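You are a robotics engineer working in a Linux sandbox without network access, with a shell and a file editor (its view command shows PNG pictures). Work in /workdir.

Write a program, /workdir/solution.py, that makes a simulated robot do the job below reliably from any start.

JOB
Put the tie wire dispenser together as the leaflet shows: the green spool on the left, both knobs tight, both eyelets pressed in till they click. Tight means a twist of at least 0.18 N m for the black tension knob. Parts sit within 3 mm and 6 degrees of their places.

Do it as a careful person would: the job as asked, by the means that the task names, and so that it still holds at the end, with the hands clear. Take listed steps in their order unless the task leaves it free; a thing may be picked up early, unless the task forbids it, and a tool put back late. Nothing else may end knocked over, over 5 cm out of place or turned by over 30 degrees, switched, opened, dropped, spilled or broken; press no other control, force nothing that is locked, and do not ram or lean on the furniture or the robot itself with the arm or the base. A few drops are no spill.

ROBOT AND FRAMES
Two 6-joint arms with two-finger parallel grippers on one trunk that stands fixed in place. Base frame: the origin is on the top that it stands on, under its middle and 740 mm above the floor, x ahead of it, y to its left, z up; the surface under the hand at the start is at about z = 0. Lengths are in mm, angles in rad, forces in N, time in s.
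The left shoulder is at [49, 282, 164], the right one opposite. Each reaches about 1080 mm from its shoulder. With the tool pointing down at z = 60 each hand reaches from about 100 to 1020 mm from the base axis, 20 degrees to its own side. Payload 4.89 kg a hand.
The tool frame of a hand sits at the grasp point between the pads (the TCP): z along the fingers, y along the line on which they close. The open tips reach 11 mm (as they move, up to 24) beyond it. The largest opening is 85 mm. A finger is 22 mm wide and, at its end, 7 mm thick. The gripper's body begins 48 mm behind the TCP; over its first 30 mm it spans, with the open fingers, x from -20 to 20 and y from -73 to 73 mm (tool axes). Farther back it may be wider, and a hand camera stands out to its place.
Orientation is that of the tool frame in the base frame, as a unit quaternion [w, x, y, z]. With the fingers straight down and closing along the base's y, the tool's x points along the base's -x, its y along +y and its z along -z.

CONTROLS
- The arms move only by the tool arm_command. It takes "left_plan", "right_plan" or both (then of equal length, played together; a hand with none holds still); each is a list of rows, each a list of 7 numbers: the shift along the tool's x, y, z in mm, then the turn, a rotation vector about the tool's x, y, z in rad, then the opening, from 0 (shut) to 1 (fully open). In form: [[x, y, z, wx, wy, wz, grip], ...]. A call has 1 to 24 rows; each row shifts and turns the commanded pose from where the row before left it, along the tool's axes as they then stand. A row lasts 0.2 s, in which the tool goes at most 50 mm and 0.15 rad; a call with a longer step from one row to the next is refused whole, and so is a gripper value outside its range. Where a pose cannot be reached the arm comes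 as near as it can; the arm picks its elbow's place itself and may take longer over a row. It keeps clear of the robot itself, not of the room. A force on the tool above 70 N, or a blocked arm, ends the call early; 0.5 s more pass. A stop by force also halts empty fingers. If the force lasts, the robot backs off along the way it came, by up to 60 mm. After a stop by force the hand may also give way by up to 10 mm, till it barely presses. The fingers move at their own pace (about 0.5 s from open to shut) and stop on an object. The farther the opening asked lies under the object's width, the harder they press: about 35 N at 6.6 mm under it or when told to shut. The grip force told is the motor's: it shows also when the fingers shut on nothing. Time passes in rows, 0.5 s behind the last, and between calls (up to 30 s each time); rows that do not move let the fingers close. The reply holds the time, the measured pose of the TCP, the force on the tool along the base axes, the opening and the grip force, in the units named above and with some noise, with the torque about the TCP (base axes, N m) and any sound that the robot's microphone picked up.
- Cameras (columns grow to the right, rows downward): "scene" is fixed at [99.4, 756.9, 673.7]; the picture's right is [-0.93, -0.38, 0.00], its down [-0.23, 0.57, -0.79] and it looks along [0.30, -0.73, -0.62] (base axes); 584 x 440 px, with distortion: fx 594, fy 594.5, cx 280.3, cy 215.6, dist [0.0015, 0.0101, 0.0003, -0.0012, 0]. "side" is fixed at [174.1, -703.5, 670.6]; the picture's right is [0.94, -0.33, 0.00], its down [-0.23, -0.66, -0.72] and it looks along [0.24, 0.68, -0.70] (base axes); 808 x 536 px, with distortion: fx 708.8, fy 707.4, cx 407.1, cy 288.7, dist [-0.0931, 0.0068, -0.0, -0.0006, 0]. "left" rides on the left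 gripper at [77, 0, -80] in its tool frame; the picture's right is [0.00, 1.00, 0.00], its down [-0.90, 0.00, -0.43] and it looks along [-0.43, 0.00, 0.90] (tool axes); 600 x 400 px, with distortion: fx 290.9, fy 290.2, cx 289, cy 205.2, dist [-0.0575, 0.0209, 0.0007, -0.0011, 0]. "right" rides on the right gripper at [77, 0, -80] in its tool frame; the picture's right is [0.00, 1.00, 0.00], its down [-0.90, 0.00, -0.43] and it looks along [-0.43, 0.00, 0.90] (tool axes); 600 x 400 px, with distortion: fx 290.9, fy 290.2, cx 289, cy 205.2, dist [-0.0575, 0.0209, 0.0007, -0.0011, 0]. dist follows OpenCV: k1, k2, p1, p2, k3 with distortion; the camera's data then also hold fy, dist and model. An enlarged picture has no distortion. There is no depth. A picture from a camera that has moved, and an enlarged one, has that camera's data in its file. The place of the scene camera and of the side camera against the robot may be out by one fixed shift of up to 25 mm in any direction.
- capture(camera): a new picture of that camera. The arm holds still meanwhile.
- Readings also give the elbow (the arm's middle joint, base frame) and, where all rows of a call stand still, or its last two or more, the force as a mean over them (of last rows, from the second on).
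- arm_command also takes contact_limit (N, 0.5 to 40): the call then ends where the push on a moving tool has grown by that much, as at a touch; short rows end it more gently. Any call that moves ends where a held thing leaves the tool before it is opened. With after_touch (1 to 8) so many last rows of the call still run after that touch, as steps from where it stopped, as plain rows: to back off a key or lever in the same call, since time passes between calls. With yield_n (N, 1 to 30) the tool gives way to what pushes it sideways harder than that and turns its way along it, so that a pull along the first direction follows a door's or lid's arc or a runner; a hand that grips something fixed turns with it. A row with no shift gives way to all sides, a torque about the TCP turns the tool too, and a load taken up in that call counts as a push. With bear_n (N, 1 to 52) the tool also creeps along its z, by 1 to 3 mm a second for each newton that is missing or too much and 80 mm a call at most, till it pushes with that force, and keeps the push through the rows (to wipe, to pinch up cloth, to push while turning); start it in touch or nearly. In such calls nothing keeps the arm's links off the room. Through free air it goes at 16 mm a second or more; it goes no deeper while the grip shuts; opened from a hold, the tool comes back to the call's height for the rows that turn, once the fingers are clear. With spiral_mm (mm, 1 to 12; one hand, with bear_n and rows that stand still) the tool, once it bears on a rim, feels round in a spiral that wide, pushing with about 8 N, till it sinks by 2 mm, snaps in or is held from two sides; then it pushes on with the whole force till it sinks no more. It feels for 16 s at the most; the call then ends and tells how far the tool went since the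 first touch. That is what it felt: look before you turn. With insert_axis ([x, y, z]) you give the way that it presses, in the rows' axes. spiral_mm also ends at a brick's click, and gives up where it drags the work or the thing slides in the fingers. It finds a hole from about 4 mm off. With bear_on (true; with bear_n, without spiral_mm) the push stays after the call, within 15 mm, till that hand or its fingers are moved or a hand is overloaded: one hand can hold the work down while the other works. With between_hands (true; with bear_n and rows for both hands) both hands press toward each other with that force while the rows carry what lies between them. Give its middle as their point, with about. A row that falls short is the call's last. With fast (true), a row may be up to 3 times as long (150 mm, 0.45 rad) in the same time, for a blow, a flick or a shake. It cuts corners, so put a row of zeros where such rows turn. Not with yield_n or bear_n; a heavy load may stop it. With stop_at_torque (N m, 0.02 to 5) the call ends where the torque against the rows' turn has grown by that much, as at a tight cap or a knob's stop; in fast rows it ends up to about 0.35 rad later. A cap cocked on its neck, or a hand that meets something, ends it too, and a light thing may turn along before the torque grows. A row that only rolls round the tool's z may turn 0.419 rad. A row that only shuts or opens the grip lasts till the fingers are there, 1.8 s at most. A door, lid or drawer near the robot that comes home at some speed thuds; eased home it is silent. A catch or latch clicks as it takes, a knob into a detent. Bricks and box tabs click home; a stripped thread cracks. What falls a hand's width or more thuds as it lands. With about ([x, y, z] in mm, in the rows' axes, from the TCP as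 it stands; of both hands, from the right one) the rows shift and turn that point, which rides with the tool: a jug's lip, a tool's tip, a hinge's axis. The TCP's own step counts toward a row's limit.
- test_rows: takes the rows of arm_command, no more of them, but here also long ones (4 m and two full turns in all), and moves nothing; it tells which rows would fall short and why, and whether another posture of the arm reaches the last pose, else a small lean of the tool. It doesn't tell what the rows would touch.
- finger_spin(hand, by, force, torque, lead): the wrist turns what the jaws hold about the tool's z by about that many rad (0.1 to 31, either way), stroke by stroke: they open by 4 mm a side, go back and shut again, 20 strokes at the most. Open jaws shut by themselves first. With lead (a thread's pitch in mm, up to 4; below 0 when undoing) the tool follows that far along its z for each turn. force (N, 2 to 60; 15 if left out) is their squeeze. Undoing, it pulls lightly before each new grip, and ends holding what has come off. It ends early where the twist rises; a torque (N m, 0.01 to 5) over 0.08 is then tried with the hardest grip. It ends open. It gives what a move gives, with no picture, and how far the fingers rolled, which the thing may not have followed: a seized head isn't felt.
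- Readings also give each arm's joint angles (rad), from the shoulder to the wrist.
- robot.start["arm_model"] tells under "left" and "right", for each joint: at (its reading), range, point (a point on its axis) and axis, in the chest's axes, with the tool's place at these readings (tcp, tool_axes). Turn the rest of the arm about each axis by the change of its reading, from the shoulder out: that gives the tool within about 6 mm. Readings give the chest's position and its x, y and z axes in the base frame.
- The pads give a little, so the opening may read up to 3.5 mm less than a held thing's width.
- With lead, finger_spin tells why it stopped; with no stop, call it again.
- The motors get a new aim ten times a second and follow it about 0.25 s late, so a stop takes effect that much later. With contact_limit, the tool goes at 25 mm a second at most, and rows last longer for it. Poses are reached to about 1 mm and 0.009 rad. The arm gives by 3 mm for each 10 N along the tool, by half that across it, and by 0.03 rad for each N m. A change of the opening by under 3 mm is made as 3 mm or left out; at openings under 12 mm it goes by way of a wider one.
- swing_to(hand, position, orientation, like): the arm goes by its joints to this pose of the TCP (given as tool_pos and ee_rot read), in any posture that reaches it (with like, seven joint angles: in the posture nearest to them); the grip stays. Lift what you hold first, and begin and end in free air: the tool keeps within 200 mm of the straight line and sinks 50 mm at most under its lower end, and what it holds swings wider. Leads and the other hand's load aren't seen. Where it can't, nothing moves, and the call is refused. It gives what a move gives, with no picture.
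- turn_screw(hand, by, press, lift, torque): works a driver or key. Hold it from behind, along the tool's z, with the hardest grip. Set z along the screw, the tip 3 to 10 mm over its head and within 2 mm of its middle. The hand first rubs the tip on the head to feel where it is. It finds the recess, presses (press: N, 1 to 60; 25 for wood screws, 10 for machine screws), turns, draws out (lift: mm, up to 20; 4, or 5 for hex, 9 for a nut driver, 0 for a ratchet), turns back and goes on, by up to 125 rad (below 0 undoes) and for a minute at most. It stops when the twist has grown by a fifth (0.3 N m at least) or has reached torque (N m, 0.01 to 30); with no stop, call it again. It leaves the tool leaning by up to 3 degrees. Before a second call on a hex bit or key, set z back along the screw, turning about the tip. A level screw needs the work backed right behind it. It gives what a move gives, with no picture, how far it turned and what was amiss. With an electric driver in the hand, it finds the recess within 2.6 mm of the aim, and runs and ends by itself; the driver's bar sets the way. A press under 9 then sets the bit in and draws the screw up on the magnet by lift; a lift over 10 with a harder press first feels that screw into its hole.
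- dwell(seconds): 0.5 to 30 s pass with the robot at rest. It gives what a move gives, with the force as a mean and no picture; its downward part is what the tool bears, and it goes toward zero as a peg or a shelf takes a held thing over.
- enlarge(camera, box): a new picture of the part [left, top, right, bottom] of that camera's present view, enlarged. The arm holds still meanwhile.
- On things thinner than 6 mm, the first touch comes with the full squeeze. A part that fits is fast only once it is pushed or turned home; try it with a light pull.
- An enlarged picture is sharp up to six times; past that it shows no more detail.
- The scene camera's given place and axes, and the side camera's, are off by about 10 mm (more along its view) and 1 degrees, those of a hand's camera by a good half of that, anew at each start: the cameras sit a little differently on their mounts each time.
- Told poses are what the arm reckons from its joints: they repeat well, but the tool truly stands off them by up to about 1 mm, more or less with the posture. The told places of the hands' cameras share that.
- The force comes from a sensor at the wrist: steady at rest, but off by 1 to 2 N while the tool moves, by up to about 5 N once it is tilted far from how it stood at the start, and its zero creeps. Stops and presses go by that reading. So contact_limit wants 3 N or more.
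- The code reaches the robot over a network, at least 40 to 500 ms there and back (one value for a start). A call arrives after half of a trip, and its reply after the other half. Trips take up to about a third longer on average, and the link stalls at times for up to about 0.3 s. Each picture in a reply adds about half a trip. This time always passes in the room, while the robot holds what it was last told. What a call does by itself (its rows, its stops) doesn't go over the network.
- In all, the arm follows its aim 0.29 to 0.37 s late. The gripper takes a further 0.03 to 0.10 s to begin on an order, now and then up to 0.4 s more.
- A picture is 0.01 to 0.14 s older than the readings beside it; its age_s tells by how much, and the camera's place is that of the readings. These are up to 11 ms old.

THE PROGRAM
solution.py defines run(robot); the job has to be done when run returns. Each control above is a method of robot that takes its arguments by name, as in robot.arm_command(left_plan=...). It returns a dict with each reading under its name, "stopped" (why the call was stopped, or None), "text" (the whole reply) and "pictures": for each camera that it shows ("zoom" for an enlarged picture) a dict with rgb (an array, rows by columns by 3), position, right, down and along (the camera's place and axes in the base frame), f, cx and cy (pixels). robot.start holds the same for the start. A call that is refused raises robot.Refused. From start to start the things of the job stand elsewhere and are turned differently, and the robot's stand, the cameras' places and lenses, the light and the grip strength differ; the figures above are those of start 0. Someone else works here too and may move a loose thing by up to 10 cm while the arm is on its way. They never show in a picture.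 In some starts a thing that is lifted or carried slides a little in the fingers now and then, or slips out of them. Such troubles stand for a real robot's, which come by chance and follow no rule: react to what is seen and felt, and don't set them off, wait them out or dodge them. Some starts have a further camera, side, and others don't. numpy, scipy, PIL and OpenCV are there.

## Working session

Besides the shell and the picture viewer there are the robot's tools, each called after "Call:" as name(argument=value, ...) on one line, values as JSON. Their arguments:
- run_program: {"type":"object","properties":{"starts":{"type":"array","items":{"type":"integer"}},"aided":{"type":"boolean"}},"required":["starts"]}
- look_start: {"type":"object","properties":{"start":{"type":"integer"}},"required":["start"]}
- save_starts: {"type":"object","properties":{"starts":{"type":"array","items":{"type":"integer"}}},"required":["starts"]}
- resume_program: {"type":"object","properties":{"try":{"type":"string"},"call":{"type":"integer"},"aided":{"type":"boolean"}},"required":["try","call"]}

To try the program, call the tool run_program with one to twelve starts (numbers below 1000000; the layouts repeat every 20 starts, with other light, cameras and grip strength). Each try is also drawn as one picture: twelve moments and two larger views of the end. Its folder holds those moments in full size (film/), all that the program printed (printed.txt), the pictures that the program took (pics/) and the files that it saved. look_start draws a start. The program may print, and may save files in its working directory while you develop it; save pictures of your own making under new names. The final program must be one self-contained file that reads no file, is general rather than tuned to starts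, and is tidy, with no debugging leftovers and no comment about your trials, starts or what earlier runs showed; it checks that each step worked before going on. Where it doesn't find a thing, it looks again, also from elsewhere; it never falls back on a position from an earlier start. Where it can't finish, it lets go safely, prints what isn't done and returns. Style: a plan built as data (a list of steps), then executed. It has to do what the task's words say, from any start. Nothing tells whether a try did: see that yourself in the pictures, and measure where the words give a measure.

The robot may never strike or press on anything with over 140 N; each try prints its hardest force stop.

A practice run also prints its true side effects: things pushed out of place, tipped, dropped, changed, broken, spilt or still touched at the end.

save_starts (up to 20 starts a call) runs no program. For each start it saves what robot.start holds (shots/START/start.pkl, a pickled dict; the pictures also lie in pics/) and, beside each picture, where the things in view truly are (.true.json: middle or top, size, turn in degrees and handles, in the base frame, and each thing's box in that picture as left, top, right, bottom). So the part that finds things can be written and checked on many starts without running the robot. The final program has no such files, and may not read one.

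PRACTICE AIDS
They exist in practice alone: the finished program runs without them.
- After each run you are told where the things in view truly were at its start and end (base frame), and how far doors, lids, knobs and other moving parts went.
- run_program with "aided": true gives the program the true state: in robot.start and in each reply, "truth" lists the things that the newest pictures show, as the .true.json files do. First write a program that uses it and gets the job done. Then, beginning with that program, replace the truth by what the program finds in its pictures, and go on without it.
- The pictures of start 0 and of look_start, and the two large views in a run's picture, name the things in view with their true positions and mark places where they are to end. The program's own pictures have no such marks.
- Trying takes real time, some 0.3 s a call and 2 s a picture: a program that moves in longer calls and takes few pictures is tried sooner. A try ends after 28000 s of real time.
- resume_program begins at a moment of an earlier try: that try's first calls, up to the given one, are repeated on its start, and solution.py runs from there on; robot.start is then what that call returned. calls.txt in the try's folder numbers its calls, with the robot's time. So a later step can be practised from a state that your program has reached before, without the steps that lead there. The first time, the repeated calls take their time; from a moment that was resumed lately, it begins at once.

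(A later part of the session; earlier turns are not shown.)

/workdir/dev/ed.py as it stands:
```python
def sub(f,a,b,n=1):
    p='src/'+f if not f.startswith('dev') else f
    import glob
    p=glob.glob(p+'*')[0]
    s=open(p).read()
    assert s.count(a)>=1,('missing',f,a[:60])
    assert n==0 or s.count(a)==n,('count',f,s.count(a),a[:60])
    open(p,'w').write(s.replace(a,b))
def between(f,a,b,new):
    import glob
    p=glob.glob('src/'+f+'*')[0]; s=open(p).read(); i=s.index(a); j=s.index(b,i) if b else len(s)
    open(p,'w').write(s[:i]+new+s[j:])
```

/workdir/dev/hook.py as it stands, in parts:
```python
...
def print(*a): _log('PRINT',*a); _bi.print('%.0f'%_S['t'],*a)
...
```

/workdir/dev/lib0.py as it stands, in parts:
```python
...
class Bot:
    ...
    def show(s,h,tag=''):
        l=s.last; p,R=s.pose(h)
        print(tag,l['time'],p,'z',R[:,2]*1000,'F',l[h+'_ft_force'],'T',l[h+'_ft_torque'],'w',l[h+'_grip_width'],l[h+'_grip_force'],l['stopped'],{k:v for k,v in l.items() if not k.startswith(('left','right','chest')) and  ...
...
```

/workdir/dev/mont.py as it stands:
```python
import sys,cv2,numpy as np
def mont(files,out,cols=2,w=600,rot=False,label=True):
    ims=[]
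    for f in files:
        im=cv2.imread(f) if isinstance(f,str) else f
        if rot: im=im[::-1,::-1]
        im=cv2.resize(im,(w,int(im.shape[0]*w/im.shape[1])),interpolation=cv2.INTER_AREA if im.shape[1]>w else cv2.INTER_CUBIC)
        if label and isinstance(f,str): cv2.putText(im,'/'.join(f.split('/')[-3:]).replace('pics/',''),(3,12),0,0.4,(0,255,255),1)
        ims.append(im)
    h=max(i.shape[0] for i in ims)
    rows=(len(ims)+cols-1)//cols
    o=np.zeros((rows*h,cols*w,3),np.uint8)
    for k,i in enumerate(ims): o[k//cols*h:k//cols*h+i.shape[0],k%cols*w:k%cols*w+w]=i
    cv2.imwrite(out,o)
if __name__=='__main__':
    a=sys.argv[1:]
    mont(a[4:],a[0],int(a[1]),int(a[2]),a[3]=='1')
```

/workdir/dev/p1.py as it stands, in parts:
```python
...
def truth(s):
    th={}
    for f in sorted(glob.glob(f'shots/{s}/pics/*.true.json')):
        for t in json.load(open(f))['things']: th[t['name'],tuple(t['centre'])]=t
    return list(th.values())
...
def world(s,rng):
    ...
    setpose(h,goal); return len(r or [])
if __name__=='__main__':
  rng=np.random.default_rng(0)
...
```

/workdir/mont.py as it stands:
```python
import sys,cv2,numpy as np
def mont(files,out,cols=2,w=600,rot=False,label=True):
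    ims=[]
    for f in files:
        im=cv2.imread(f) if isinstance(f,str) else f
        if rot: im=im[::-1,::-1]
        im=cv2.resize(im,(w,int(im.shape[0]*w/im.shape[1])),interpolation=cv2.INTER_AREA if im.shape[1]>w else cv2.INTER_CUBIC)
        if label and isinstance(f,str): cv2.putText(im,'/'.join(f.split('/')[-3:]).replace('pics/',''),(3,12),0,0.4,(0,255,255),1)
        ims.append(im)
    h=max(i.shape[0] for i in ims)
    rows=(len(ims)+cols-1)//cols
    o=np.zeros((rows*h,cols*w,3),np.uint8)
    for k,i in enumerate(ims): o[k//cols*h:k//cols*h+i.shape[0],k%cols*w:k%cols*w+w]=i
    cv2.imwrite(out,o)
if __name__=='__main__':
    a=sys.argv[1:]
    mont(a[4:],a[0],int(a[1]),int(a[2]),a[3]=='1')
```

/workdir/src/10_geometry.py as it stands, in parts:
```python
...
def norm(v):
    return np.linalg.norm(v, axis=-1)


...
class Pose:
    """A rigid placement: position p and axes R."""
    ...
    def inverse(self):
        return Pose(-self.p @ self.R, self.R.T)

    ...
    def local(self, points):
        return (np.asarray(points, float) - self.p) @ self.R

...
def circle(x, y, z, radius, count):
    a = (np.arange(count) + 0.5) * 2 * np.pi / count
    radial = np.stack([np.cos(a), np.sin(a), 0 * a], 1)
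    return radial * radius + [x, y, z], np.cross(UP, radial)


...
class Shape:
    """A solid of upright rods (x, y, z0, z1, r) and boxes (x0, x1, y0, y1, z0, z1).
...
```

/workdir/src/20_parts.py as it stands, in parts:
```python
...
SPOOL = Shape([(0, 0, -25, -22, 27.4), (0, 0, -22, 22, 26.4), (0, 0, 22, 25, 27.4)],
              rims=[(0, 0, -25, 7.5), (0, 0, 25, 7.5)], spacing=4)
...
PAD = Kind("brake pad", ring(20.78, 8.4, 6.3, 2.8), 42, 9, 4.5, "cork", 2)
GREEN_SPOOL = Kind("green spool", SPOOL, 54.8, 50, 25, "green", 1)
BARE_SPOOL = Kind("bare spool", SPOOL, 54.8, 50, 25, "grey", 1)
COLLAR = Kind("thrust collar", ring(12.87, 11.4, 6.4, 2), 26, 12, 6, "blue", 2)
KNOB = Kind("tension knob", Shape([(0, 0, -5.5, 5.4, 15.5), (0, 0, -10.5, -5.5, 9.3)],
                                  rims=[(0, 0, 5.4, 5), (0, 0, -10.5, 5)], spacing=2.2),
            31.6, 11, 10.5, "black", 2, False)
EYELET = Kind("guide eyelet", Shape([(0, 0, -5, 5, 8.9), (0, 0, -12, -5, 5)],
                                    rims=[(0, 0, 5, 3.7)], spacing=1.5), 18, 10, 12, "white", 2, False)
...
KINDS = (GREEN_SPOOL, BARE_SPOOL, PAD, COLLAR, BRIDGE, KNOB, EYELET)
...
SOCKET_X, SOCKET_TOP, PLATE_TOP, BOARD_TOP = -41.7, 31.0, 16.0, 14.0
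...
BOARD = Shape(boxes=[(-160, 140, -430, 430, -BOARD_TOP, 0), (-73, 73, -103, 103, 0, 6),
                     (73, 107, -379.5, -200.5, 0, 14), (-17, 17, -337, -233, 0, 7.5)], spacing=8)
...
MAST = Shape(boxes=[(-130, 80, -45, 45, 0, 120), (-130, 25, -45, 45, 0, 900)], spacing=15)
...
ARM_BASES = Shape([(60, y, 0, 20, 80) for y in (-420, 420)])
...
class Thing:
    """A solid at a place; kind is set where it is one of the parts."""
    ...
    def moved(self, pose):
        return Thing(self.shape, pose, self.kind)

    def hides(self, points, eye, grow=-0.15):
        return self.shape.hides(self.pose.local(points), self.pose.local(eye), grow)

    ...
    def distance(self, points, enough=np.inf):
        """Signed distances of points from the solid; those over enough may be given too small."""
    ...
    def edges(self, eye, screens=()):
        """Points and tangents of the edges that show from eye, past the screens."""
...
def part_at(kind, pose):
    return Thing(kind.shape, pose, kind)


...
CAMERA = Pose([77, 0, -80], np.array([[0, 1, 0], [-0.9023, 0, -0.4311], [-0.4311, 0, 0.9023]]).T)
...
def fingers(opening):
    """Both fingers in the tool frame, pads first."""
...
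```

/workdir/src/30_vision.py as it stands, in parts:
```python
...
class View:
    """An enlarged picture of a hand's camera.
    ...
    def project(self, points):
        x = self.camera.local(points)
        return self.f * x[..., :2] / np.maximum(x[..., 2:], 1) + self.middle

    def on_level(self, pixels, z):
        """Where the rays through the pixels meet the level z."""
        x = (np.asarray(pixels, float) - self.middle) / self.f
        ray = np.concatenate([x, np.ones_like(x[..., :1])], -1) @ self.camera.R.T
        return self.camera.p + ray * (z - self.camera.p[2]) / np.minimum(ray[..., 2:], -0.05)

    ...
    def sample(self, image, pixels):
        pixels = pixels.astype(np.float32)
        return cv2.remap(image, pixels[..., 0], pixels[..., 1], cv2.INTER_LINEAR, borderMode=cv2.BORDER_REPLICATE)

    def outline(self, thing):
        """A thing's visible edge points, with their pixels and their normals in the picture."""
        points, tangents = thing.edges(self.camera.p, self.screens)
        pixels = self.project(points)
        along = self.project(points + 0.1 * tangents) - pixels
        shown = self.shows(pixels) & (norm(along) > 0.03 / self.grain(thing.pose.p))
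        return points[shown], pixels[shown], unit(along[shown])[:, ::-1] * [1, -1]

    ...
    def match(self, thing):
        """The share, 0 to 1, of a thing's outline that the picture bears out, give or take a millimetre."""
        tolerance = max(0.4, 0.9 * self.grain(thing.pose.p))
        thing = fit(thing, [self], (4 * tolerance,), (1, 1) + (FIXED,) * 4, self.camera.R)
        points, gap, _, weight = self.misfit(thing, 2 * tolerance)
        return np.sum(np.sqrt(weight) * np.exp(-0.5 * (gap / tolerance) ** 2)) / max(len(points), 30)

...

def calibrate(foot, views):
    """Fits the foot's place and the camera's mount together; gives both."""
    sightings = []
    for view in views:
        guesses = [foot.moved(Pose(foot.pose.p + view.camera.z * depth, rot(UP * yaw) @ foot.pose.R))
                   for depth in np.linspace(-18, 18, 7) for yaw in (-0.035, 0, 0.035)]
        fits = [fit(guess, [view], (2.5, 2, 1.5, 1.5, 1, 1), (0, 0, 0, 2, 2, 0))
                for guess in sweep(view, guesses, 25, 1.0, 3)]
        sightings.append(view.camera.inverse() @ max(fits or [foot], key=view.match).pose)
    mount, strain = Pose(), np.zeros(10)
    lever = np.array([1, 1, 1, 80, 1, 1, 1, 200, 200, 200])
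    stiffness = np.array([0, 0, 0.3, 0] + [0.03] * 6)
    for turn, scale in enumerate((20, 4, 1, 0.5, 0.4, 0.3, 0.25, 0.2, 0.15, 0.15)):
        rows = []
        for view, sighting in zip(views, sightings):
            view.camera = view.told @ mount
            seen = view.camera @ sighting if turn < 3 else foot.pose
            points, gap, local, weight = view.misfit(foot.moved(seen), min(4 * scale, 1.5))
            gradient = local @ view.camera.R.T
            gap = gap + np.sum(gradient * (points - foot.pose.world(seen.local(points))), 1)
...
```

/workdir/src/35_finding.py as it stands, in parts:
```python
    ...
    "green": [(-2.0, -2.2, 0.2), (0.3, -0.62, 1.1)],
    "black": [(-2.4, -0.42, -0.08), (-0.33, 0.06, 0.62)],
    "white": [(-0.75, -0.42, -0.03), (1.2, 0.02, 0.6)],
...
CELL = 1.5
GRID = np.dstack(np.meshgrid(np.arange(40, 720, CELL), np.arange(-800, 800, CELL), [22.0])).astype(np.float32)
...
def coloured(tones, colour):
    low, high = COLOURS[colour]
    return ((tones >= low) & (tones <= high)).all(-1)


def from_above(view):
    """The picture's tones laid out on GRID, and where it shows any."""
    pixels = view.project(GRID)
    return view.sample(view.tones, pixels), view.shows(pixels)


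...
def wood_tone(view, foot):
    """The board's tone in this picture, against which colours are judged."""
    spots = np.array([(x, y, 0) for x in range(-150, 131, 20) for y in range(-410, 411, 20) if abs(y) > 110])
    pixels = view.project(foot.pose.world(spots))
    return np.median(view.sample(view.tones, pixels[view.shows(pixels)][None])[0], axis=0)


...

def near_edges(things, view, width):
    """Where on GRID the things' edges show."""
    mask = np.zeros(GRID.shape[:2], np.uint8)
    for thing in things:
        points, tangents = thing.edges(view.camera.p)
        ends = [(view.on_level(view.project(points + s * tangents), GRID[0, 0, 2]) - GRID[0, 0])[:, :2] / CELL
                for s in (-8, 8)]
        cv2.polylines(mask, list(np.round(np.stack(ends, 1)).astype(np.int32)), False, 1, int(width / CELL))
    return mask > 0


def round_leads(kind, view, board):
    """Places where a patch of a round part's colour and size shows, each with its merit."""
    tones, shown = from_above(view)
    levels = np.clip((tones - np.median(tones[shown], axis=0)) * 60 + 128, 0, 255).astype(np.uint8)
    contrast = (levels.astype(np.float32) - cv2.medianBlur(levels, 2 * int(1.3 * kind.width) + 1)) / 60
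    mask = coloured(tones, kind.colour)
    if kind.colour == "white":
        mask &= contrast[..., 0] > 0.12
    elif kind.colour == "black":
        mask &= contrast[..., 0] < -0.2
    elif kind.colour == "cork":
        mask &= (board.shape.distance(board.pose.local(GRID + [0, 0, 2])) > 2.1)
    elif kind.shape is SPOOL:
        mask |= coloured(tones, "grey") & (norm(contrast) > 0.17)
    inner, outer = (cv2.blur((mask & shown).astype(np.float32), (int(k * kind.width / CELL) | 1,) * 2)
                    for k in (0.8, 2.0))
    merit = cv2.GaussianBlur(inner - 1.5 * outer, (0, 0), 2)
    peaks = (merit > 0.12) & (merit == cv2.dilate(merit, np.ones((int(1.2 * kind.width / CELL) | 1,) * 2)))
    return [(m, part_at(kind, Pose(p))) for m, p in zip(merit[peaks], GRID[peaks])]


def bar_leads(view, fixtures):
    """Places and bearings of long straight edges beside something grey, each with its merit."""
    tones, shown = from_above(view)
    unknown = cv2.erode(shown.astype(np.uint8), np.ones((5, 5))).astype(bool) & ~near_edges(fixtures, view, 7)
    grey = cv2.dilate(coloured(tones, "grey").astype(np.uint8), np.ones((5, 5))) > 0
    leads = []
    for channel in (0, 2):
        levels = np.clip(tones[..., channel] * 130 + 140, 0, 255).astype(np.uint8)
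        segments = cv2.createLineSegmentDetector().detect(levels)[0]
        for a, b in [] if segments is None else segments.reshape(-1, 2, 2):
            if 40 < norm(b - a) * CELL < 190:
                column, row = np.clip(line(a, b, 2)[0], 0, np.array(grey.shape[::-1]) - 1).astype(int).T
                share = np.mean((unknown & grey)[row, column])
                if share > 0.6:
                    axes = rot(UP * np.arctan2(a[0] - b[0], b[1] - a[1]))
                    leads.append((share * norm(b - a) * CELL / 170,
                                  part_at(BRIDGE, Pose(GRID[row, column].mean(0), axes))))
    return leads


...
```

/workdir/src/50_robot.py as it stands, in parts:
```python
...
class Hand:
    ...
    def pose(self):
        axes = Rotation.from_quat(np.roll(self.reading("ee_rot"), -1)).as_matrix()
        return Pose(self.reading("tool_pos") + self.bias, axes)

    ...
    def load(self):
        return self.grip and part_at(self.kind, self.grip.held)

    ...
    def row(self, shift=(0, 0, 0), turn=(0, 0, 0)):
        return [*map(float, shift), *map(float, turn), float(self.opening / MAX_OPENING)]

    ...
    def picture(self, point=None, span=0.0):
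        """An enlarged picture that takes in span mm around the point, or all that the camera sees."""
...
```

```bash
cd /workdir; cat > dev/ld.py <<'E'
import pickle,sys,glob,time,re
for f in sorted(glob.glob('/workdir/src/*.py')): exec(compile(open(f).read(),f,'exec'))
np.set_printoptions(precision=2,suppress=True,linewidth=200)
class _U(pickle.Unpickler):
    def persistent_load(s,p):
        k=p[0]
        if k=='K': return KINDS[p[1]]
        if k=='S': return KINDS[p[1]].shape
        if k=='G': return globals()[p[1]]
        if k=='N': return Shape(p[1],p[2],spacing=p[3])
        if k=='P': return Pose(p[1],p[2])
        if k=='T': return Thing(p[1],p[2],p[3])
        if k=='V':
            pic=dict(p[1]); pic['rgb']=cv2.imdecode(pic['rgb'],1); v=View(pic,Pose(*p[2]),p[3],p[4]); v.tool=p[5]; v.picture=pic; v.mount=Pose(*p[2]); v.reference=p[3]; return v
def ld(run,n): return _U(open(f'/workdir/runs/{run}/v{n:03d}.pkl','rb')).load()
def draw(v,things,text=''):
    im=(255*(v.picture['rgb'][...,::-1]/255.)**.7).astype(np.uint8).copy()
    for t in things:
        for u in v.outline(t)[1]: cv2.circle(im,tuple((u*16).astype(int)),18,(0,255,0),-1,cv2.LINE_AA,4)
    cv2.putText(im,text,(4,24),0,.7,(0,255,255),2); return im
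def save(ims,c=2):
    ims=[cv2.resize(i,(600,400)) for i in ims]
    while len(ims)%c: ims.append(np.zeros_like(ims[0]))
    im=np.vstack([np.hstack(ims[i:i+c]) for i in range(0,len(ims),c)])
    if c==3: im=cv2.resize(im,None,fx=.75,fy=.75,interpolation=cv2.INTER_AREA)
    cv2.imwrite('/workdir/v/m.jpg',im,[1,88])
def err(t,truth):
    L=[x for x in truth if (t.kind.name.split()[-1] if t.kind else 'foot') in x['name'] and 'centre' in x]
    if not L: return np.full(3,np.nan)
    c=t.middle if t.kind else t.pose.p+[0,0,48]
    return min((c-x['centre'] for x in L),key=norm)
E
cat > dev/q1.py <<'E'
exec(open('dev/ld.py').read())
src=open('src/30_vision.py').read(); src=src[src.index('def calibrate'):]
for k in (0.0,1.0,4):
    exec(src.replace('[0, 0, 0.3, 0]',f'[0, 0, {k}, 0]'))
    E=[]
    for run in sorted(glob.glob('runs/01[34]_*')):
        for n in (1,2):
            name,a,kw,r,T=ld(run[5:],n); foot=a[0]; foot=foot.moved(Pose([*foot.pose.p[:2],14],foot.pose.R))
            f,m=calibrate(foot,a[1]); e=f.pose.p-[round(f.pose.p[0]/25)*25,round((f.pose.p[1]-30)/50)*50+30,14]; E.append([*e,m.p[2]-r[1].p[2]])
    E=np.array(E); print(k,'z',E[:,2],'mean',E.mean(0),'sd',E.std(0))
E
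python dev/q1.py
```

```text
0.0 z [ 0.34  0.2  -0.67  0.68 -0.07  0.01  0.4   0.41  0.27  1.56  0.16 -1.18 -0.6  -0.1  -0.7  -0.48 -0.48  0.86] mean [-0.31  0.06  0.03  0.55] sd [0.68 0.59 0.64 1.07]
1.0 z [ 0.25  0.15 -0.46  0.18 -0.04 -0.    0.24  0.29  0.22  1.09  0.11 -0.83 -0.41 -0.06 -0.48 -0.4  -0.31  0.34] mean [-0.31  0.06 -0.01  0.6 ] sd [0.68 0.58 0.42 1.01]
4 z [ 0.13  0.08 -0.23 -0.08 -0.01 -0.01  0.12  0.14  0.14  0.38  0.05 -0.51 -0.19 -0.03 -0.16 -0.24 -0.12  0.13] mean [-0.32  0.06 -0.02  0.62] sd [0.68 0.58 0.2  1.05]
```

```bash
cd /workdir; grep -E "#0[0-2][0-9] recog" runs/014_start4/log.txt | sed -E 's/z\[[^]]*\]//g; s/ +/ /g' | cut -c1-150; ls runs/014_start4/pics | head -24 | tr '\n' ' '
```

```text
 56.1 #003 recognise <green spool [388. 127. 22.] > -> None 0.5s
 56.1 #004 recognise <green spool [380.5 430. 22. ] > -> None 0.3s
 56.1 #005 recognise <green spool [ 373. -369.5 22. ] > -> None 0.3s
 56.1 #006 recognise <green spool [149.5 325. 22. ] > -> None 0.3s
 56.1 #007 recognise <bare spool [388. 127. 22.] > -> <bare spool [388.8 129.4 41.5] > m 0.85 err [-0.3 0.4 2.5] tilt 0/0 0.4s
 56.1 #008 recognise <brake pad [191.5 371.5 22. ] > -> <brake pad [191.2 372.8 19.4] > m 0.96 err [ 2.2 -1.2 0.4] tilt 0/0 0.2s
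 56.1 #009 recognise <brake pad [181. 290.5 22. ] > -> <brake pad [180.1 290.5 19.1] > m 0.96 err [ 2.1 -0.5 0.1] tilt 0/0 0.2s
 56.1 #010 recognise <thrust collar [ 40. 227.5 22. ] > -> None 0.1s
 56.1 #011 recognise <thrust collar [176.5 232. 22. ] > -> <thrust collar [178.2 232. 22. ] > m 0.86 err [2.2 0. 2. ] tilt 0/0 0.2s
 56.1 #012 recognise <thrust collar [262. 323.5 22. ] > -> <thrust collar [261.5 323.8 26.1] > m 0.93 err [ 1.5 -1.2 6.1] tilt 4/0 0.2s
 56.1 #013 recognise <guide bridge [468.8 194.2 65. ] > -> None 0.7s
 56.1 #014 recognise <guide bridge [ 411.6 -339.3 65. ] > -> <guide bridge [ 422.8 -344.4 1.3] > m 0.90 err [-17.2 28.5 -34.2] tilt 77/66 0.7s
 56.1 #015 recognise <tension knob [ 217. -369.5 22. ] > -> <tension knob [ 214.6 -367.4 16.5] > m 0.94 err [-0.8 -0.5 -8. ] tilt 9/0 0.3s
 56.1 #016 recognise <tension knob [ 40. 259. 22.] > -> None 0.3s
 56.1 #017 recognise <tension knob [ 385. -384.5 22. ] > -> None 0.4s
 56.1 #018 recognise <tension knob [ 389.5 -582.5 22. ] > -> None 0.3s
 56.1 #019 recognise <tension knob [ 68.5 -251. 22. ] > -> <tension knob [ 74.5 -270.7 21.3] > m 0.60 err [-140.9 7.4 0.3] tilt 111/0 0.3s
 56.1 #020 recognise <guide eyelet [ 307. -407. 22.] > -> <guide eyelet [ 307.1 -405. 28.7] > m 0.89 err [1.1 2. 2.2] tilt 0/0 0.3s
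 56.1 #021 recognise <guide eyelet [ 302.5 -218. 22. ] > -> <guide eyelet [ 302.3 -219.3 27. ] > m 0.91 err [0.3 0.7 0.5] tilt 0/0 0.3s
 77.9 #022 recognise <green spool [358. 421. 22.] > -> None 0.3s
 77.9 #023 recognise <green spool [ 484. -140. 22.] > -> None 0.4s
 77.9 #024 recognise <green spool [ 368.5 -377. 22. ] > -> None 0.4s
 77.9 #025 recognise <green spool [ 214. -278. 22.] > -> None 0.3s
 77.9 #026 recognise <green spool [479.5 152.5 22. ] > -> None 0.4s
 77.9 #027 recognise <green spool [487. -75.5 22. ] > -> None 0.4s
 77.9 #028 recognise <tension knob [ 214. -278. 22.] > -> <tension knob [ 214.3 -277.3 23.4] > m 0.88 err [ 1.3 0.7 -1.1] tilt 0/0 0.3s
 90.3 #029 recognise <green spool [382. 434.5 22. ] > -> None 0.3s
000_left.json 000_left.png 000_right.json 000_right.png 000_scene.json 000_scene.png 000_side.json 000_side.png 008_zoom.json 008_zoom.png 014_zoom.json 014_zoom.png 018_zoom.json 018_zoom.png 021_zoom.json 021_zoom.png 025_zoom.json 025_zoom.png 031_zoom.json 031_zoom.png 035_zoom.json 035_zoom.png 039_zoom.json 039_zoom.png 
```

```bash
cd /workdir; ls runs/014_start4/pics | grep png | sed -n 14,24p | tr '\n' ' '; grep -E "c(3[6-9]|4[0-9]) " runs/014_start4/log.txt | cut -c1-60; cd runs/014_start4/pics; python /workdir/dev/mont.py /workdir/v/m.jpg 2 600 0 $(ls *.png | sed -n '14p;16p;17p;20p')
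```

```text
049_zoom.png 050_zoom.png 051_zoom.png 052_zoom.png 053_zoom.png 054_zoom.png 055_zoom.png 056_zoom.png 057_zoom.png 058_zoom.png 060_zoom.png   53.2     c37 R 13  [ 319.2 -310.9  422.4] F [ 0.5  0.  -0.
  56.1     c39 L 9  [319.  270.6 423.2] F [-0.5  1.2 -0.3] T
```

View /workdir/v/m.jpg

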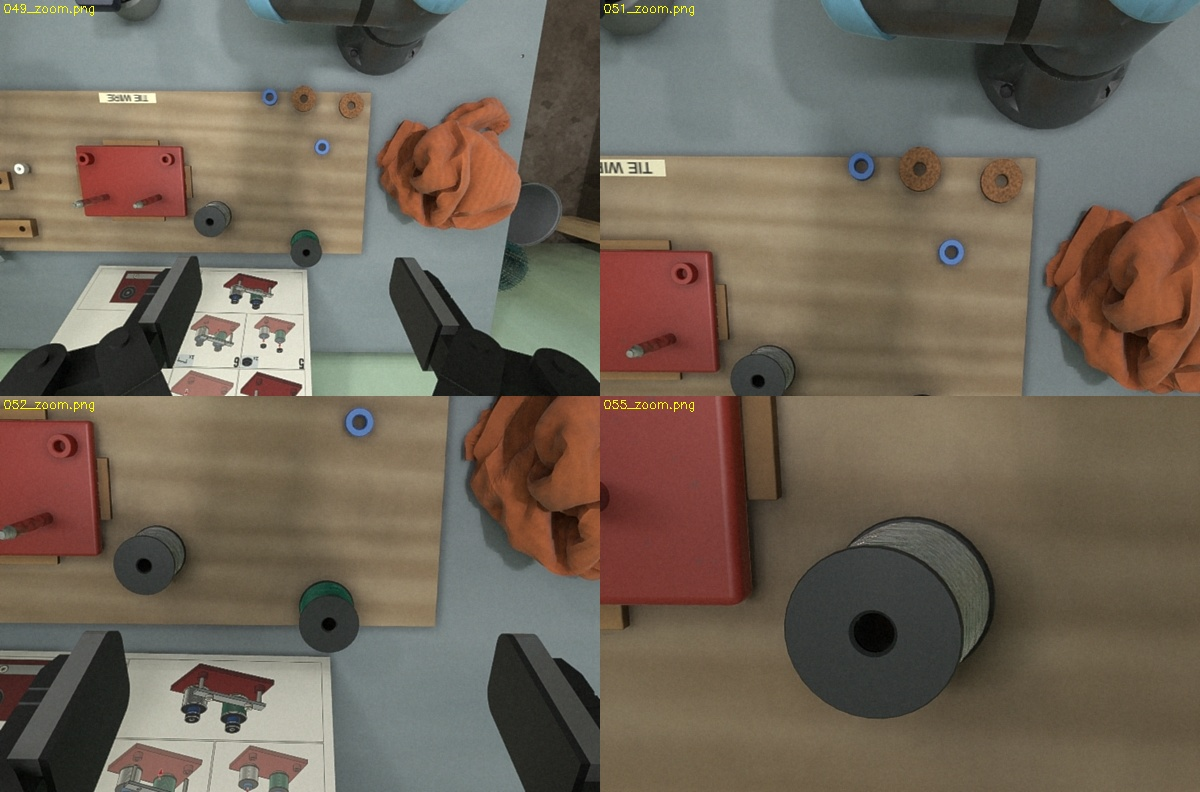

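```bash
cd /workdir; cat runs/014_start4/pics/052_zoom.json | head -c 500; echo; sed -n 36,46p runs/014_start4/calls.txt | cut -c1-120; cat > dev/q2.py <<'E'
exec(open('dev/ld.py').read())
import json,os
from PIL import Image
def pic(f):
    j=json.load(open(f.replace('.png','.json'))); j['rgb']=np.array(Image.open(f).convert('RGB')); return j
def tiles(run):
    cal=[ld(run,n)[3] for n in (1,2)]; foot=cal[0][0]; board=Thing(BOARD,Pose([*foot.pose.p[:2],14],foot.pose.R))
    P=sorted(glob.glob(f'runs/{run}/pics/*_zoom.png')); J=[json.load(open(f.replace('.png','.json'))) for f in P]
    wide=[i for i in range(8,len(P)) if J[i]['f']<330 and J[i+1]['f']<330][0]
    out=[]
    for h in (0,1):
        w=View(pic(P[wide+h]),cal[h][1]); ref=wood_tone(w,board)
        for k in (0,1):
            v=View(pic(P[wide+2+2*h+k]),cal[h][1],ref); v.screens=[Thing(fingers(85),v.told@CAMERA.inverse())]; out.append(v)
    s=int(run.split('start')[1])%20; T={}
    for f in glob.glob(f'shots/{s}/pics/*.true.json'):
        for t in json.load(open(f))['things']: T[t['name'],tuple(t['centre'])]=t
    return out,foot,board,list(T.values())
KEY={GREEN_SPOOL:'green',BARE_SPOOL:'bare',PAD:'pad',COLLAR:'collar',KNOB:'knob',EYELET:'eyelet'}
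if __name__=='__main__':
  for run in sorted(glob.glob('runs/01[1-9]_*')+glob.glob('runs/0[2-9]*')):
    run=run[5:]
    try: V,foot,board,T=tiles(run)
    except Exception as e: print(run,'skip'); continue
    line_=run
    for K,key in KEY.items():
        L=sorted([(m*(.3 if any(t.hides(l.pose.p[None],v.camera.p,8)[0] for t in [foot,Thing(MAST,Pose()),Thing(ARM_BASES,Pose()),*v.screens]) else 1),l.pose.p) for v in V for m,l in round_leads(K,v,board)],key=lambda x:-x[0]); U=[]
        for m,p in L:
            if all(norm(p-q)>.6*K.width for _,q in U): U.append((m,p))
        line_+=' | '+key[:3]
        for t in T:
            if key in t['name']:
                r=[(i,m) for i,(m,p) in enumerate(U) if norm(p[:2]-t['centre'][:2])<.7*K.width]
                line_+=' %d(%.2f)'%r[0] if r else ' MISS'
    print(line_)
E
python dev/q2.py
```

```text
{"position": [265.3, 270.1, 519.3], "right": [-0.001, 1.0, -0.0009], "down": [0.9811, 0.0011, 0.1934], "along": [0.1934, -0.0007, -0.9811], "f": 528.5, "cx": 294.4, "cy": 134.3, "age_s": 0.044}
36 49.8 s test_rows
37 53.2 s arm_command
38 53.5 s test_rows
39 56.1 s arm_command
40 56.2 s enlarge
41 56.5 s enlarge
42 57.9 s enlarge
43 58.2 s enlarge
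44 58.4 s enlarge
45 58.7 s enlarge
46 59.4 s enlarge
011_start1 | gre 3(0.43) | bar 0(0.39) | pad 1(0.54) 0(0.55) | col 0(0.49) 1(0.39) | kno 8(0.23) 5(0.29) | eye 1(0.52) 0(0.53)
011_start19 | gre 1(0.46) | bar 10(0.21) | pad 0(0.55) 1(0.53) | col 1(0.42) 0(0.47) | kno 7(0.20) 0(0.57) | eye 0(0.51) 1(0.51)
011_start3 | gre 0(0.57) | bar 3(0.28) | pad 2(0.30) 0(0.57) | col 0(0.39) 1(0.39) | kno 8(0.25) 1(0.56) | eye 0(0.52) 1(0.50)
012_start3 skip
013_start0 | gre 2(0.51) | bar 0(0.52) | pad 0(0.55) 1(0.55) | col 0(0.60) 1(0.42) | kno 0(0.59) 1(0.57) | eye 0(0.52) 1(0.49)
013_start1 | gre 2(0.44) | bar 0(0.39) | pad 1(0.54) 0(0.54) | col 0(0.49) 1(0.38) | kno 6(0.23) 3(0.31) | eye 0(0.53) 1(0.53)
013_start11 | gre 5(0.31) | bar 0(0.58) | pad 1(0.50) 0(0.56) | col 0(0.57) 1(0.47) | kno 6(0.30) 0(0.58) | eye 1(0.51) 0(0.53)
013_start19 | gre 1(0.46) | bar 9(0.21) | pad 0(0.55) 1(0.53) | col 1(0.41) 0(0.48) | kno 6(0.24) 0(0.59) | eye 0(0.51) 1(0.51)
013_start2 | gre 0(0.57) | bar 0(0.44) | pad 0(0.56) 1(0.55) | col 1(0.41) 0(0.46) | kno 1(0.58) 0(0.59) | eye 0(0.53) 1(0.51)
013_start7 | gre 0(0.55) | bar 1(0.55) | pad 1(0.54) 0(0.54) | col 0(0.47) 1(0.42) | kno 9(0.22) 0(0.49) | eye 1(0.52) 0(0.54)
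014_start0 | gre 2(0.50) | bar 0(0.51) | pad 0(0.55) 1(0.55) | col 0(0.60) 1(0.42) | kno 1(0.54) 0(0.56) | eye 0(0.52) 1(0.49)
014_start1 | gre 2(0.44) | bar 0(0.39) | pad 1(0.54) 0(0.55) | col 0(0.48) 1(0.39) | kno 7(0.17) 11(0.14) | eye 0(0.54) 1(0.53)
014_start4 | gre 9(0.28) | bar 0(0.56) | pad 1(0.54) 0(0.55) | col 1(0.38) 2(0.38) | kno 8(0.29) 0(0.55) | eye 1(0.51) 0(0.53)
```

```bash
cd /workdir; cat > dev/q3.py <<'E'
exec(open('dev/q2.py').read().split("if __name__")[0])
rows=[]
for run in ('014_start1','013_start19','011_start3','013_start11','013_start7','014_start4'):
    V,foot,board,T=tiles(run); row=[]
    for t in sorted(T,key=lambda t:t['name']):
        if 'knob' in t['name'] or 'spool' in t['name']:
            c=np.array(t['centre'],float); v=min(V,key=lambda v:norm(v.project(c)-v.size/2)); g=np.dstack(np.meshgrid(c[0]+np.arange(-75,75,.75),c[1]+np.arange(-75,75,.75),[22.])).astype(np.float32)
            im=v.sample(v.tones,v.project(g)); rgb=cv2.remap(v.rgb,*v.project(g).astype(np.float32).transpose(2,0,1),1)[...,::-1].copy()
            a=im[100+(14 if 'knob' in t['name'] else 0),100]; cv2.putText(rgb,'%.2f %.2f %.2f'%tuple(a),(2,14),0,.5,(0,255,255),1); row.append(rgb)
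    row+=[np.zeros_like(row[0])]*(4-len(row)); rows.append(np.vstack(row[:4]))
cv2.imwrite('v/m.jpg',np.hstack(rows))
E
sed -i 's/v.screens=\[Thing(fingers(85),v.told@CAMERA.inverse())\]; out.append(v)/v.screens=[Thing(fingers(85),v.told@CAMERA.inverse())]; v.rgb=pic(P[wide+2+2*h+k])["rgb"]; out.append(v)/' dev/q2.py; python dev/q3.py
```

```text
(no output)
```

View /workdir/v/m.jpg

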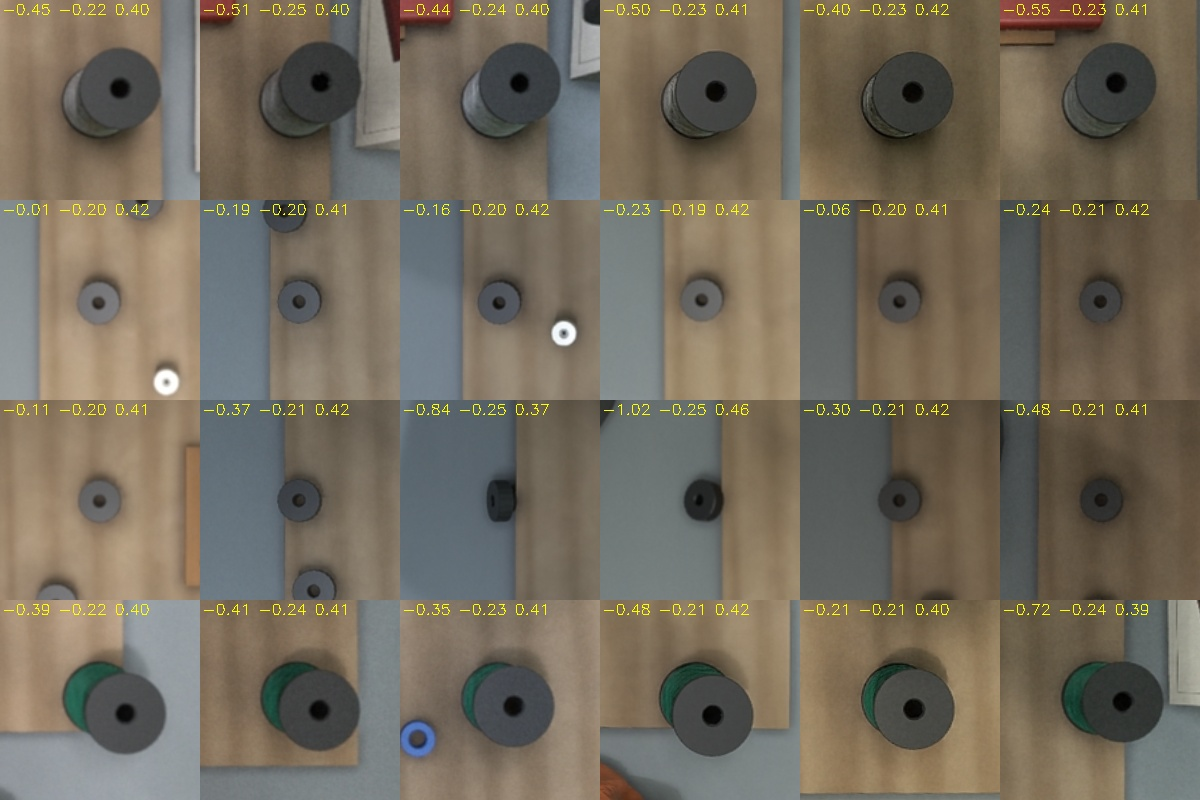

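```bash
cd /workdir; python - <<'E'
exec(open('dev/ed.py').read())
between('35','def round_leads(','def bar_leads(','''def round_leads(kind, view, board):
    """Places where a patch of a round part's colour and size stands out from board or table, each with its merit."""
    def share(mask, widths):
        return cv2.blur((mask & shown).astype(np.float32), (int(widths * kind.width / CELL) | 1,) * 2)

    tones, shown = from_above(view)
    corners = board.pose.world([(*BOARD.boxes[0, :2][[0, 1], ends], 0) for ends in ((0, 0), (0, 1), (1, 1), (1, 0))])
    on_board = cv2.fillConvexPoly(np.zeros(shown.shape, np.uint8), on_grid(view, corners), 1) > 0
    wood, table = (np.median(tones[shown & where], axis=0) if (shown & where).any() else 0
                   for where in (on_board, ~on_board & coloured(tones, "grey")))
    levels = np.clip((tones - np.where(on_board[..., None], wood, table)) * 60 + 128, 0, 255).astype(np.uint8)
    contrast = (levels.astype(np.float32) - cv2.medianBlur(levels, 2 * int(1.3 * kind.width) + 1)) / 60
    mask = coloured(tones, kind.colour)
    dark = coloured(tones, "black") & (norm(contrast) > 0.2) & (on_board | (contrast[..., 0] < 0))
    if kind.colour == "white":
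        mask &= contrast[..., 0] > 0.12
    elif kind.colour == "cork":
        mask &= board.shape.distance(board.pose.local(GRID + [0, 0, 2])) > 2.1
    elif kind is KNOB:
        mask = dark
    elif kind.shape is SPOOL:
        mask = dark | coloured(tones, "green")
    merit = share(mask, 0.8) - 1.5 * share(mask, 2.0)
    if kind.shape is SPOOL:
        merit += np.minimum(3 * share(coloured(tones, "green"), 1.5), 0.2) * (1 if kind is GREEN_SPOOL else -1)
    merit = cv2.GaussianBlur(merit, (0, 0), 2)
    peaks = (merit > 0.12) & (merit == cv2.dilate(merit, np.ones((int(1.2 * kind.width / CELL) | 1,) * 2)))
    return [(m, part_at(kind, Pose(p))) for m, p in zip(merit[peaks], GRID[peaks])]


''')
between('35','def near_edges(','def round_leads(','''def on_grid(view, points):
    """The cells of GRID at which the points show."""
    return np.round((view.on_level(view.project(points), GRID[0, 0, 2]) - GRID[0, 0])[:, :2] / CELL).astype(np.int32)


def near_edges(things, view, width):
    """Where on GRID the things' edges show."""
    mask = np.zeros(GRID.shape[:2], np.uint8)
    for thing in things:
        points, tangents = thing.edges(view.camera.p)
        ends = np.stack([on_grid(view, points + s * tangents) for s in (-8, 8)], 1)
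        cv2.polylines(mask, list(ends), False, 1, int(width / CELL))
    return mask > 0


''')
sub('35','"black": [(-2.4, -0.42, -0.08), (-0.33, 0.06, 0.62)]','"black": [(-2.4, -0.42, 0.0), (0.2, 0.03, 0.62)]')
sub('35','''    """The cells of GRID at which the points show."""
    return np.round((view.on_level(view.project(points), GRID[0, 0, 2]) - GRID[0, 0])[:, :2] / CELL).astype(np.int32)''','''    """The cells of GRID at which the points show."""
    eye = view.camera.p
    crossings = eye + (points - eye) * (GRID[0, 0, 2] - eye[2]) / np.minimum(points[:, 2:] - eye[2], -1)
    return np.round((crossings - GRID[0, 0])[:, :2] / CELL).astype(np.int32)''')
sub('30','stiffness = np.array([0, 0, 0.3, 0] + [0.03] * 6)','stiffness = np.array([0, 0, 2, 0] + [0.03] * 6)')
sub('30','''    sightings = []
    for view in views:
        guesses = [foot.moved(Pose(foot''','''    foot, sightings = foot.moved(Pose([*foot.pose.p[:2], BOARD_TOP], foot.pose.R)), []
    for view in views:
        guesses = [foot.moved(Pose(foot''')
E
python dev/q2.py
```

```text
011_start1 | gre 0(0.65) | bar 1(0.44) | pad 1(0.54) 0(0.55) | col 0(0.49) 1(0.39) | kno 1(0.57) 0(0.59) | eye 1(0.52) 0(0.53)
011_start19 | gre 0(0.64) | bar 7(0.29) | pad 0(0.55) 1(0.53) | col 1(0.42) 0(0.47) | kno 1(0.47) 0(0.51) | eye 0(0.51) 1(0.51)
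011_start3 | gre 0(0.66) | bar 5(0.34) | pad 2(0.30) 0(0.57) | col 0(0.39) 1(0.39) | kno 3(0.48) 1(0.55) | eye 1(0.52) 0(0.52)
012_start3 skip
013_start0 | gre 0(0.68) | bar 0(0.44) | pad 0(0.55) 1(0.55) | col 0(0.60) 1(0.42) | kno 2(0.48) 0(0.56) | eye 0(0.52) 1(0.49)
013_start1 | gre 0(0.65) | bar 2(0.41) | pad 1(0.54) 0(0.54) | col 0(0.49) 1(0.38) | kno 1(0.57) 0(0.59) | eye 0(0.53) 1(0.53)
013_start11 | gre 0(0.71) | bar 0(0.51) | pad 1(0.50) 0(0.56) | col 0(0.57) 1(0.47) | kno 1(0.47) 0(0.55) | eye 1(0.51) 0(0.53)
013_start19 | gre 0(0.62) | bar 7(0.29) | pad 0(0.55) 1(0.53) | col 1(0.41) 0(0.48) | kno 3(0.40) 0(0.47) | eye 1(0.51) 2(0.51)
013_start2 | gre 0(0.71) | bar 3(0.40) | pad 0(0.56) 1(0.55) | col 1(0.41) 0(0.46) | kno 1(0.50) 0(0.52) | eye 0(0.53) 1(0.51)
013_start7 | gre 0(0.68) | bar 1(0.49) | pad 1(0.54) 0(0.54) | col 0(0.47) 1(0.42) | kno 0(0.49) 1(0.48) | eye 1(0.52) 0(0.54)
014_start0 | gre 0(0.67) | bar 0(0.44) | pad 0(0.55) 1(0.55) | col 0(0.60) 1(0.42) | kno 1(0.50) 0(0.56) | eye 0(0.52) 1(0.49)
014_start1 | gre 0(0.65) | bar 1(0.43) | pad 1(0.54) 0(0.55) | col 0(0.48) 1(0.39) | kno 1(0.56) 0(0.59) | eye 0(0.54) 1(0.53)
014_start4 | gre 0(0.63) | bar 0(0.50) | pad 1(0.54) 0(0.55) | col 1(0.38) 2(0.38) | kno 0(0.56) 1(0.53) | eye 1(0.51) 0(0.53)
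```

```bash
cd /workdir; cat > dev/q4.py <<'E'
exec(open('dev/q2.py').read().split("if __name__")[0])
for run in ('013_start19','011_start3'):
    V,foot,board,T=tiles(run)
    L=sorted([(m,l.pose.p[:2],i) for i,v in enumerate(V) for m,l in round_leads(BARE_SPOOL,v,board)],key=lambda x:-x[0])[:12]
    print(run,[t['centre'] for t in T if 'spool' in t['name']],' '.join('%.2f%s'%(m,p.round()) for m,p,i in L))
E
python dev/q4.py
```

```text
013_start19 [[468.0, 408.0, 39.0], [488.0, 183.0, 39.0]] 0.50[ 236. -220.] 0.48[ 230. -290.] 0.45[108. 448.] 0.43[ 116. -390.] 0.43[ 116. -438.] 0.41[ 673. -214.] 0.41[ 370. -544.] 0.37[ 426. -533.] 0.33[ 97. 260.] 0.30[577. 548.] 0.30[427. 522.] 0.29[427. 522.]
011_start3 [[376.0, 421.0, 39.0], [426.0, 232.0, 39.0]] 0.58[ 40. -17.] 0.51[ 378. -504.] 0.49[ 196. -113.] 0.47[ 378. -329.] 0.46[ 378. -329.] 0.43[ 380. -484.] 0.36[385. 426.] 0.36[ 158. -222.] 0.34[386. 426.] 0.34[427. 236.] 0.32[474.  -5.] 0.31[ 613. -218.]
```

```bash
cd /workdir; python - <<'E'
exec(open('dev/ed.py').read())
sub('35','''    merit = share(mask, 0.8) - 1.5 * share(mask, 2.0)
    if kind.shape is SPOOL:
        merit += np.minimum(3 * share(coloured(tones, "green"), 1.5), 0.2) * (1 if kind is GREEN_SPOOL else -1)
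''','''    merit = share(mask, 0.8) - 1.5 * share(mask, 2.0)
    if kind.shape is SPOOL:
        greenness = np.minimum(3 * share(coloured(tones, "green"), 1.5), 0.2)
        merit = share(mask, 1.0) - share(mask, 2.4) + (greenness if kind is GREEN_SPOOL else -greenness)
''')
E
python dev/q2.py | cut -c1-50
```

```text
011_start1 | gre 0(0.87) | bar 0(0.67) | pad 1(0.5
011_start19 | gre 0(0.86) | bar 1(0.62) | pad 0(0.
011_start3 | gre 0(0.85) | bar 0(0.64) | pad 2(0.3
012_start3 skip
013_start0 | gre 0(0.88) | bar 0(0.67) | pad 0(0.5
013_start1 | gre 0(0.87) | bar 0(0.67) | pad 1(0.5
013_start11 | gre 0(0.88) | bar 0(0.68) | pad 1(0.
013_start19 | gre 0(0.85) | bar 0(0.62) | pad 0(0.
013_start2 | gre 0(0.81) | bar 1(0.62) | pad 0(0.5
013_start7 | gre 0(0.86) | bar 0(0.72) | pad 1(0.5
014_start0 | gre 0(0.88) | bar 0(0.67) | pad 0(0.5
014_start1 | gre 0(0.87) | bar 1(0.66) | pad 1(0.5
014_start4 | gre 0(0.86) | bar 0(0.65) | pad 1(0.5
```

```bash
cd /workdir; cat > dev/q5.py <<'E'
exec(open('dev/ld.py').read())
last=None
for f in sorted(glob.glob('runs/014_start4/v*.pkl')):
    n=int(f[-7:-4]); T=pickle.loads(b'N.') if 0 else ld('014_start4',n)[4]
    for t in T:
        if 'bridge' in t['name'] and t['centre']!=last: last=t['centre']; print(n,t['centre'],t['yaw'],t['tilt'])
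ims=[]
for run,n in (('014_start4',14),):
    ims.append(cv2.imread(f'runs/{run}/v{n:03d}.jpg'))
import subprocess
for l in subprocess.getoutput("grep -H 'recognise <guide bridge.* m ' runs/014_start[01]/log.txt runs/013_start{2,7,11}/log.txt runs/013_start11/log.txt runs/013_start2/log.txt| grep '#'").split('\n'):
    m=re.match(r'runs/(\S+)/log.txt.*#(\d+).*(m .*)',l)
    if m: print(m.groups()); ims.append(cv2.imread(f'runs/{m[1]}/v{m[2]}.jpg'))
save(ims[:6],3)
E
python dev/q5.py
```

```text
1 [426.0, -353.0, 30.0] -145.0 66
52 [425.0, -353.0, 30.0] -147.0 66
55 [423.0, -352.0, 30.0] -151.0 66
57 [420.0, -351.0, 30.0] -156.0 66
66 [419.0, -351.0, 30.0] -158.0 66
70 [418.0, -350.0, 30.0] -159.0 66
80 [417.0, -350.0, 30.0] -162.0 66
82 [416.0, -349.0, 30.0] -163.0 66
88 [415.0, -349.0, 30.0] -165.0 66
92 [415.0, -348.0, 30.0] -166.0 66
98 [414.0, -348.0, 30.0] -167.0 66
105 [413.0, -347.0, 30.0] -169.0 66
110 [411.0, -346.0, 30.0] -173.0 66
('014_start0', '010', 'm 1.00 err [126.7 524.1 -28. ] tilt 119/0  0.6s')
('014_start1', '010', 'm 0.84 err [ 24.5 -11.9 -31. ] tilt 25/0  0.5s')
('013_start2', '014', 'm 0.90 err [ 77.7 178.1  15.5] tilt 114/56  0.9s')
('013_start7', '016', 'm 0.86 err [ 2.  -2.1 -0.9] tilt 70/82  0.7s')
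('013_start11', '018', 'm 0.93 err [-13.   28.  -30.1] tilt 77/66  0.8s')
('013_start11', '018', 'm 0.93 err [-13.   28.  -30.1] tilt 77/66  0.8s')
('013_start2', '014', 'm 0.90 err [ 77.7 178.1  15.5] tilt 114/56  0.9s')
```

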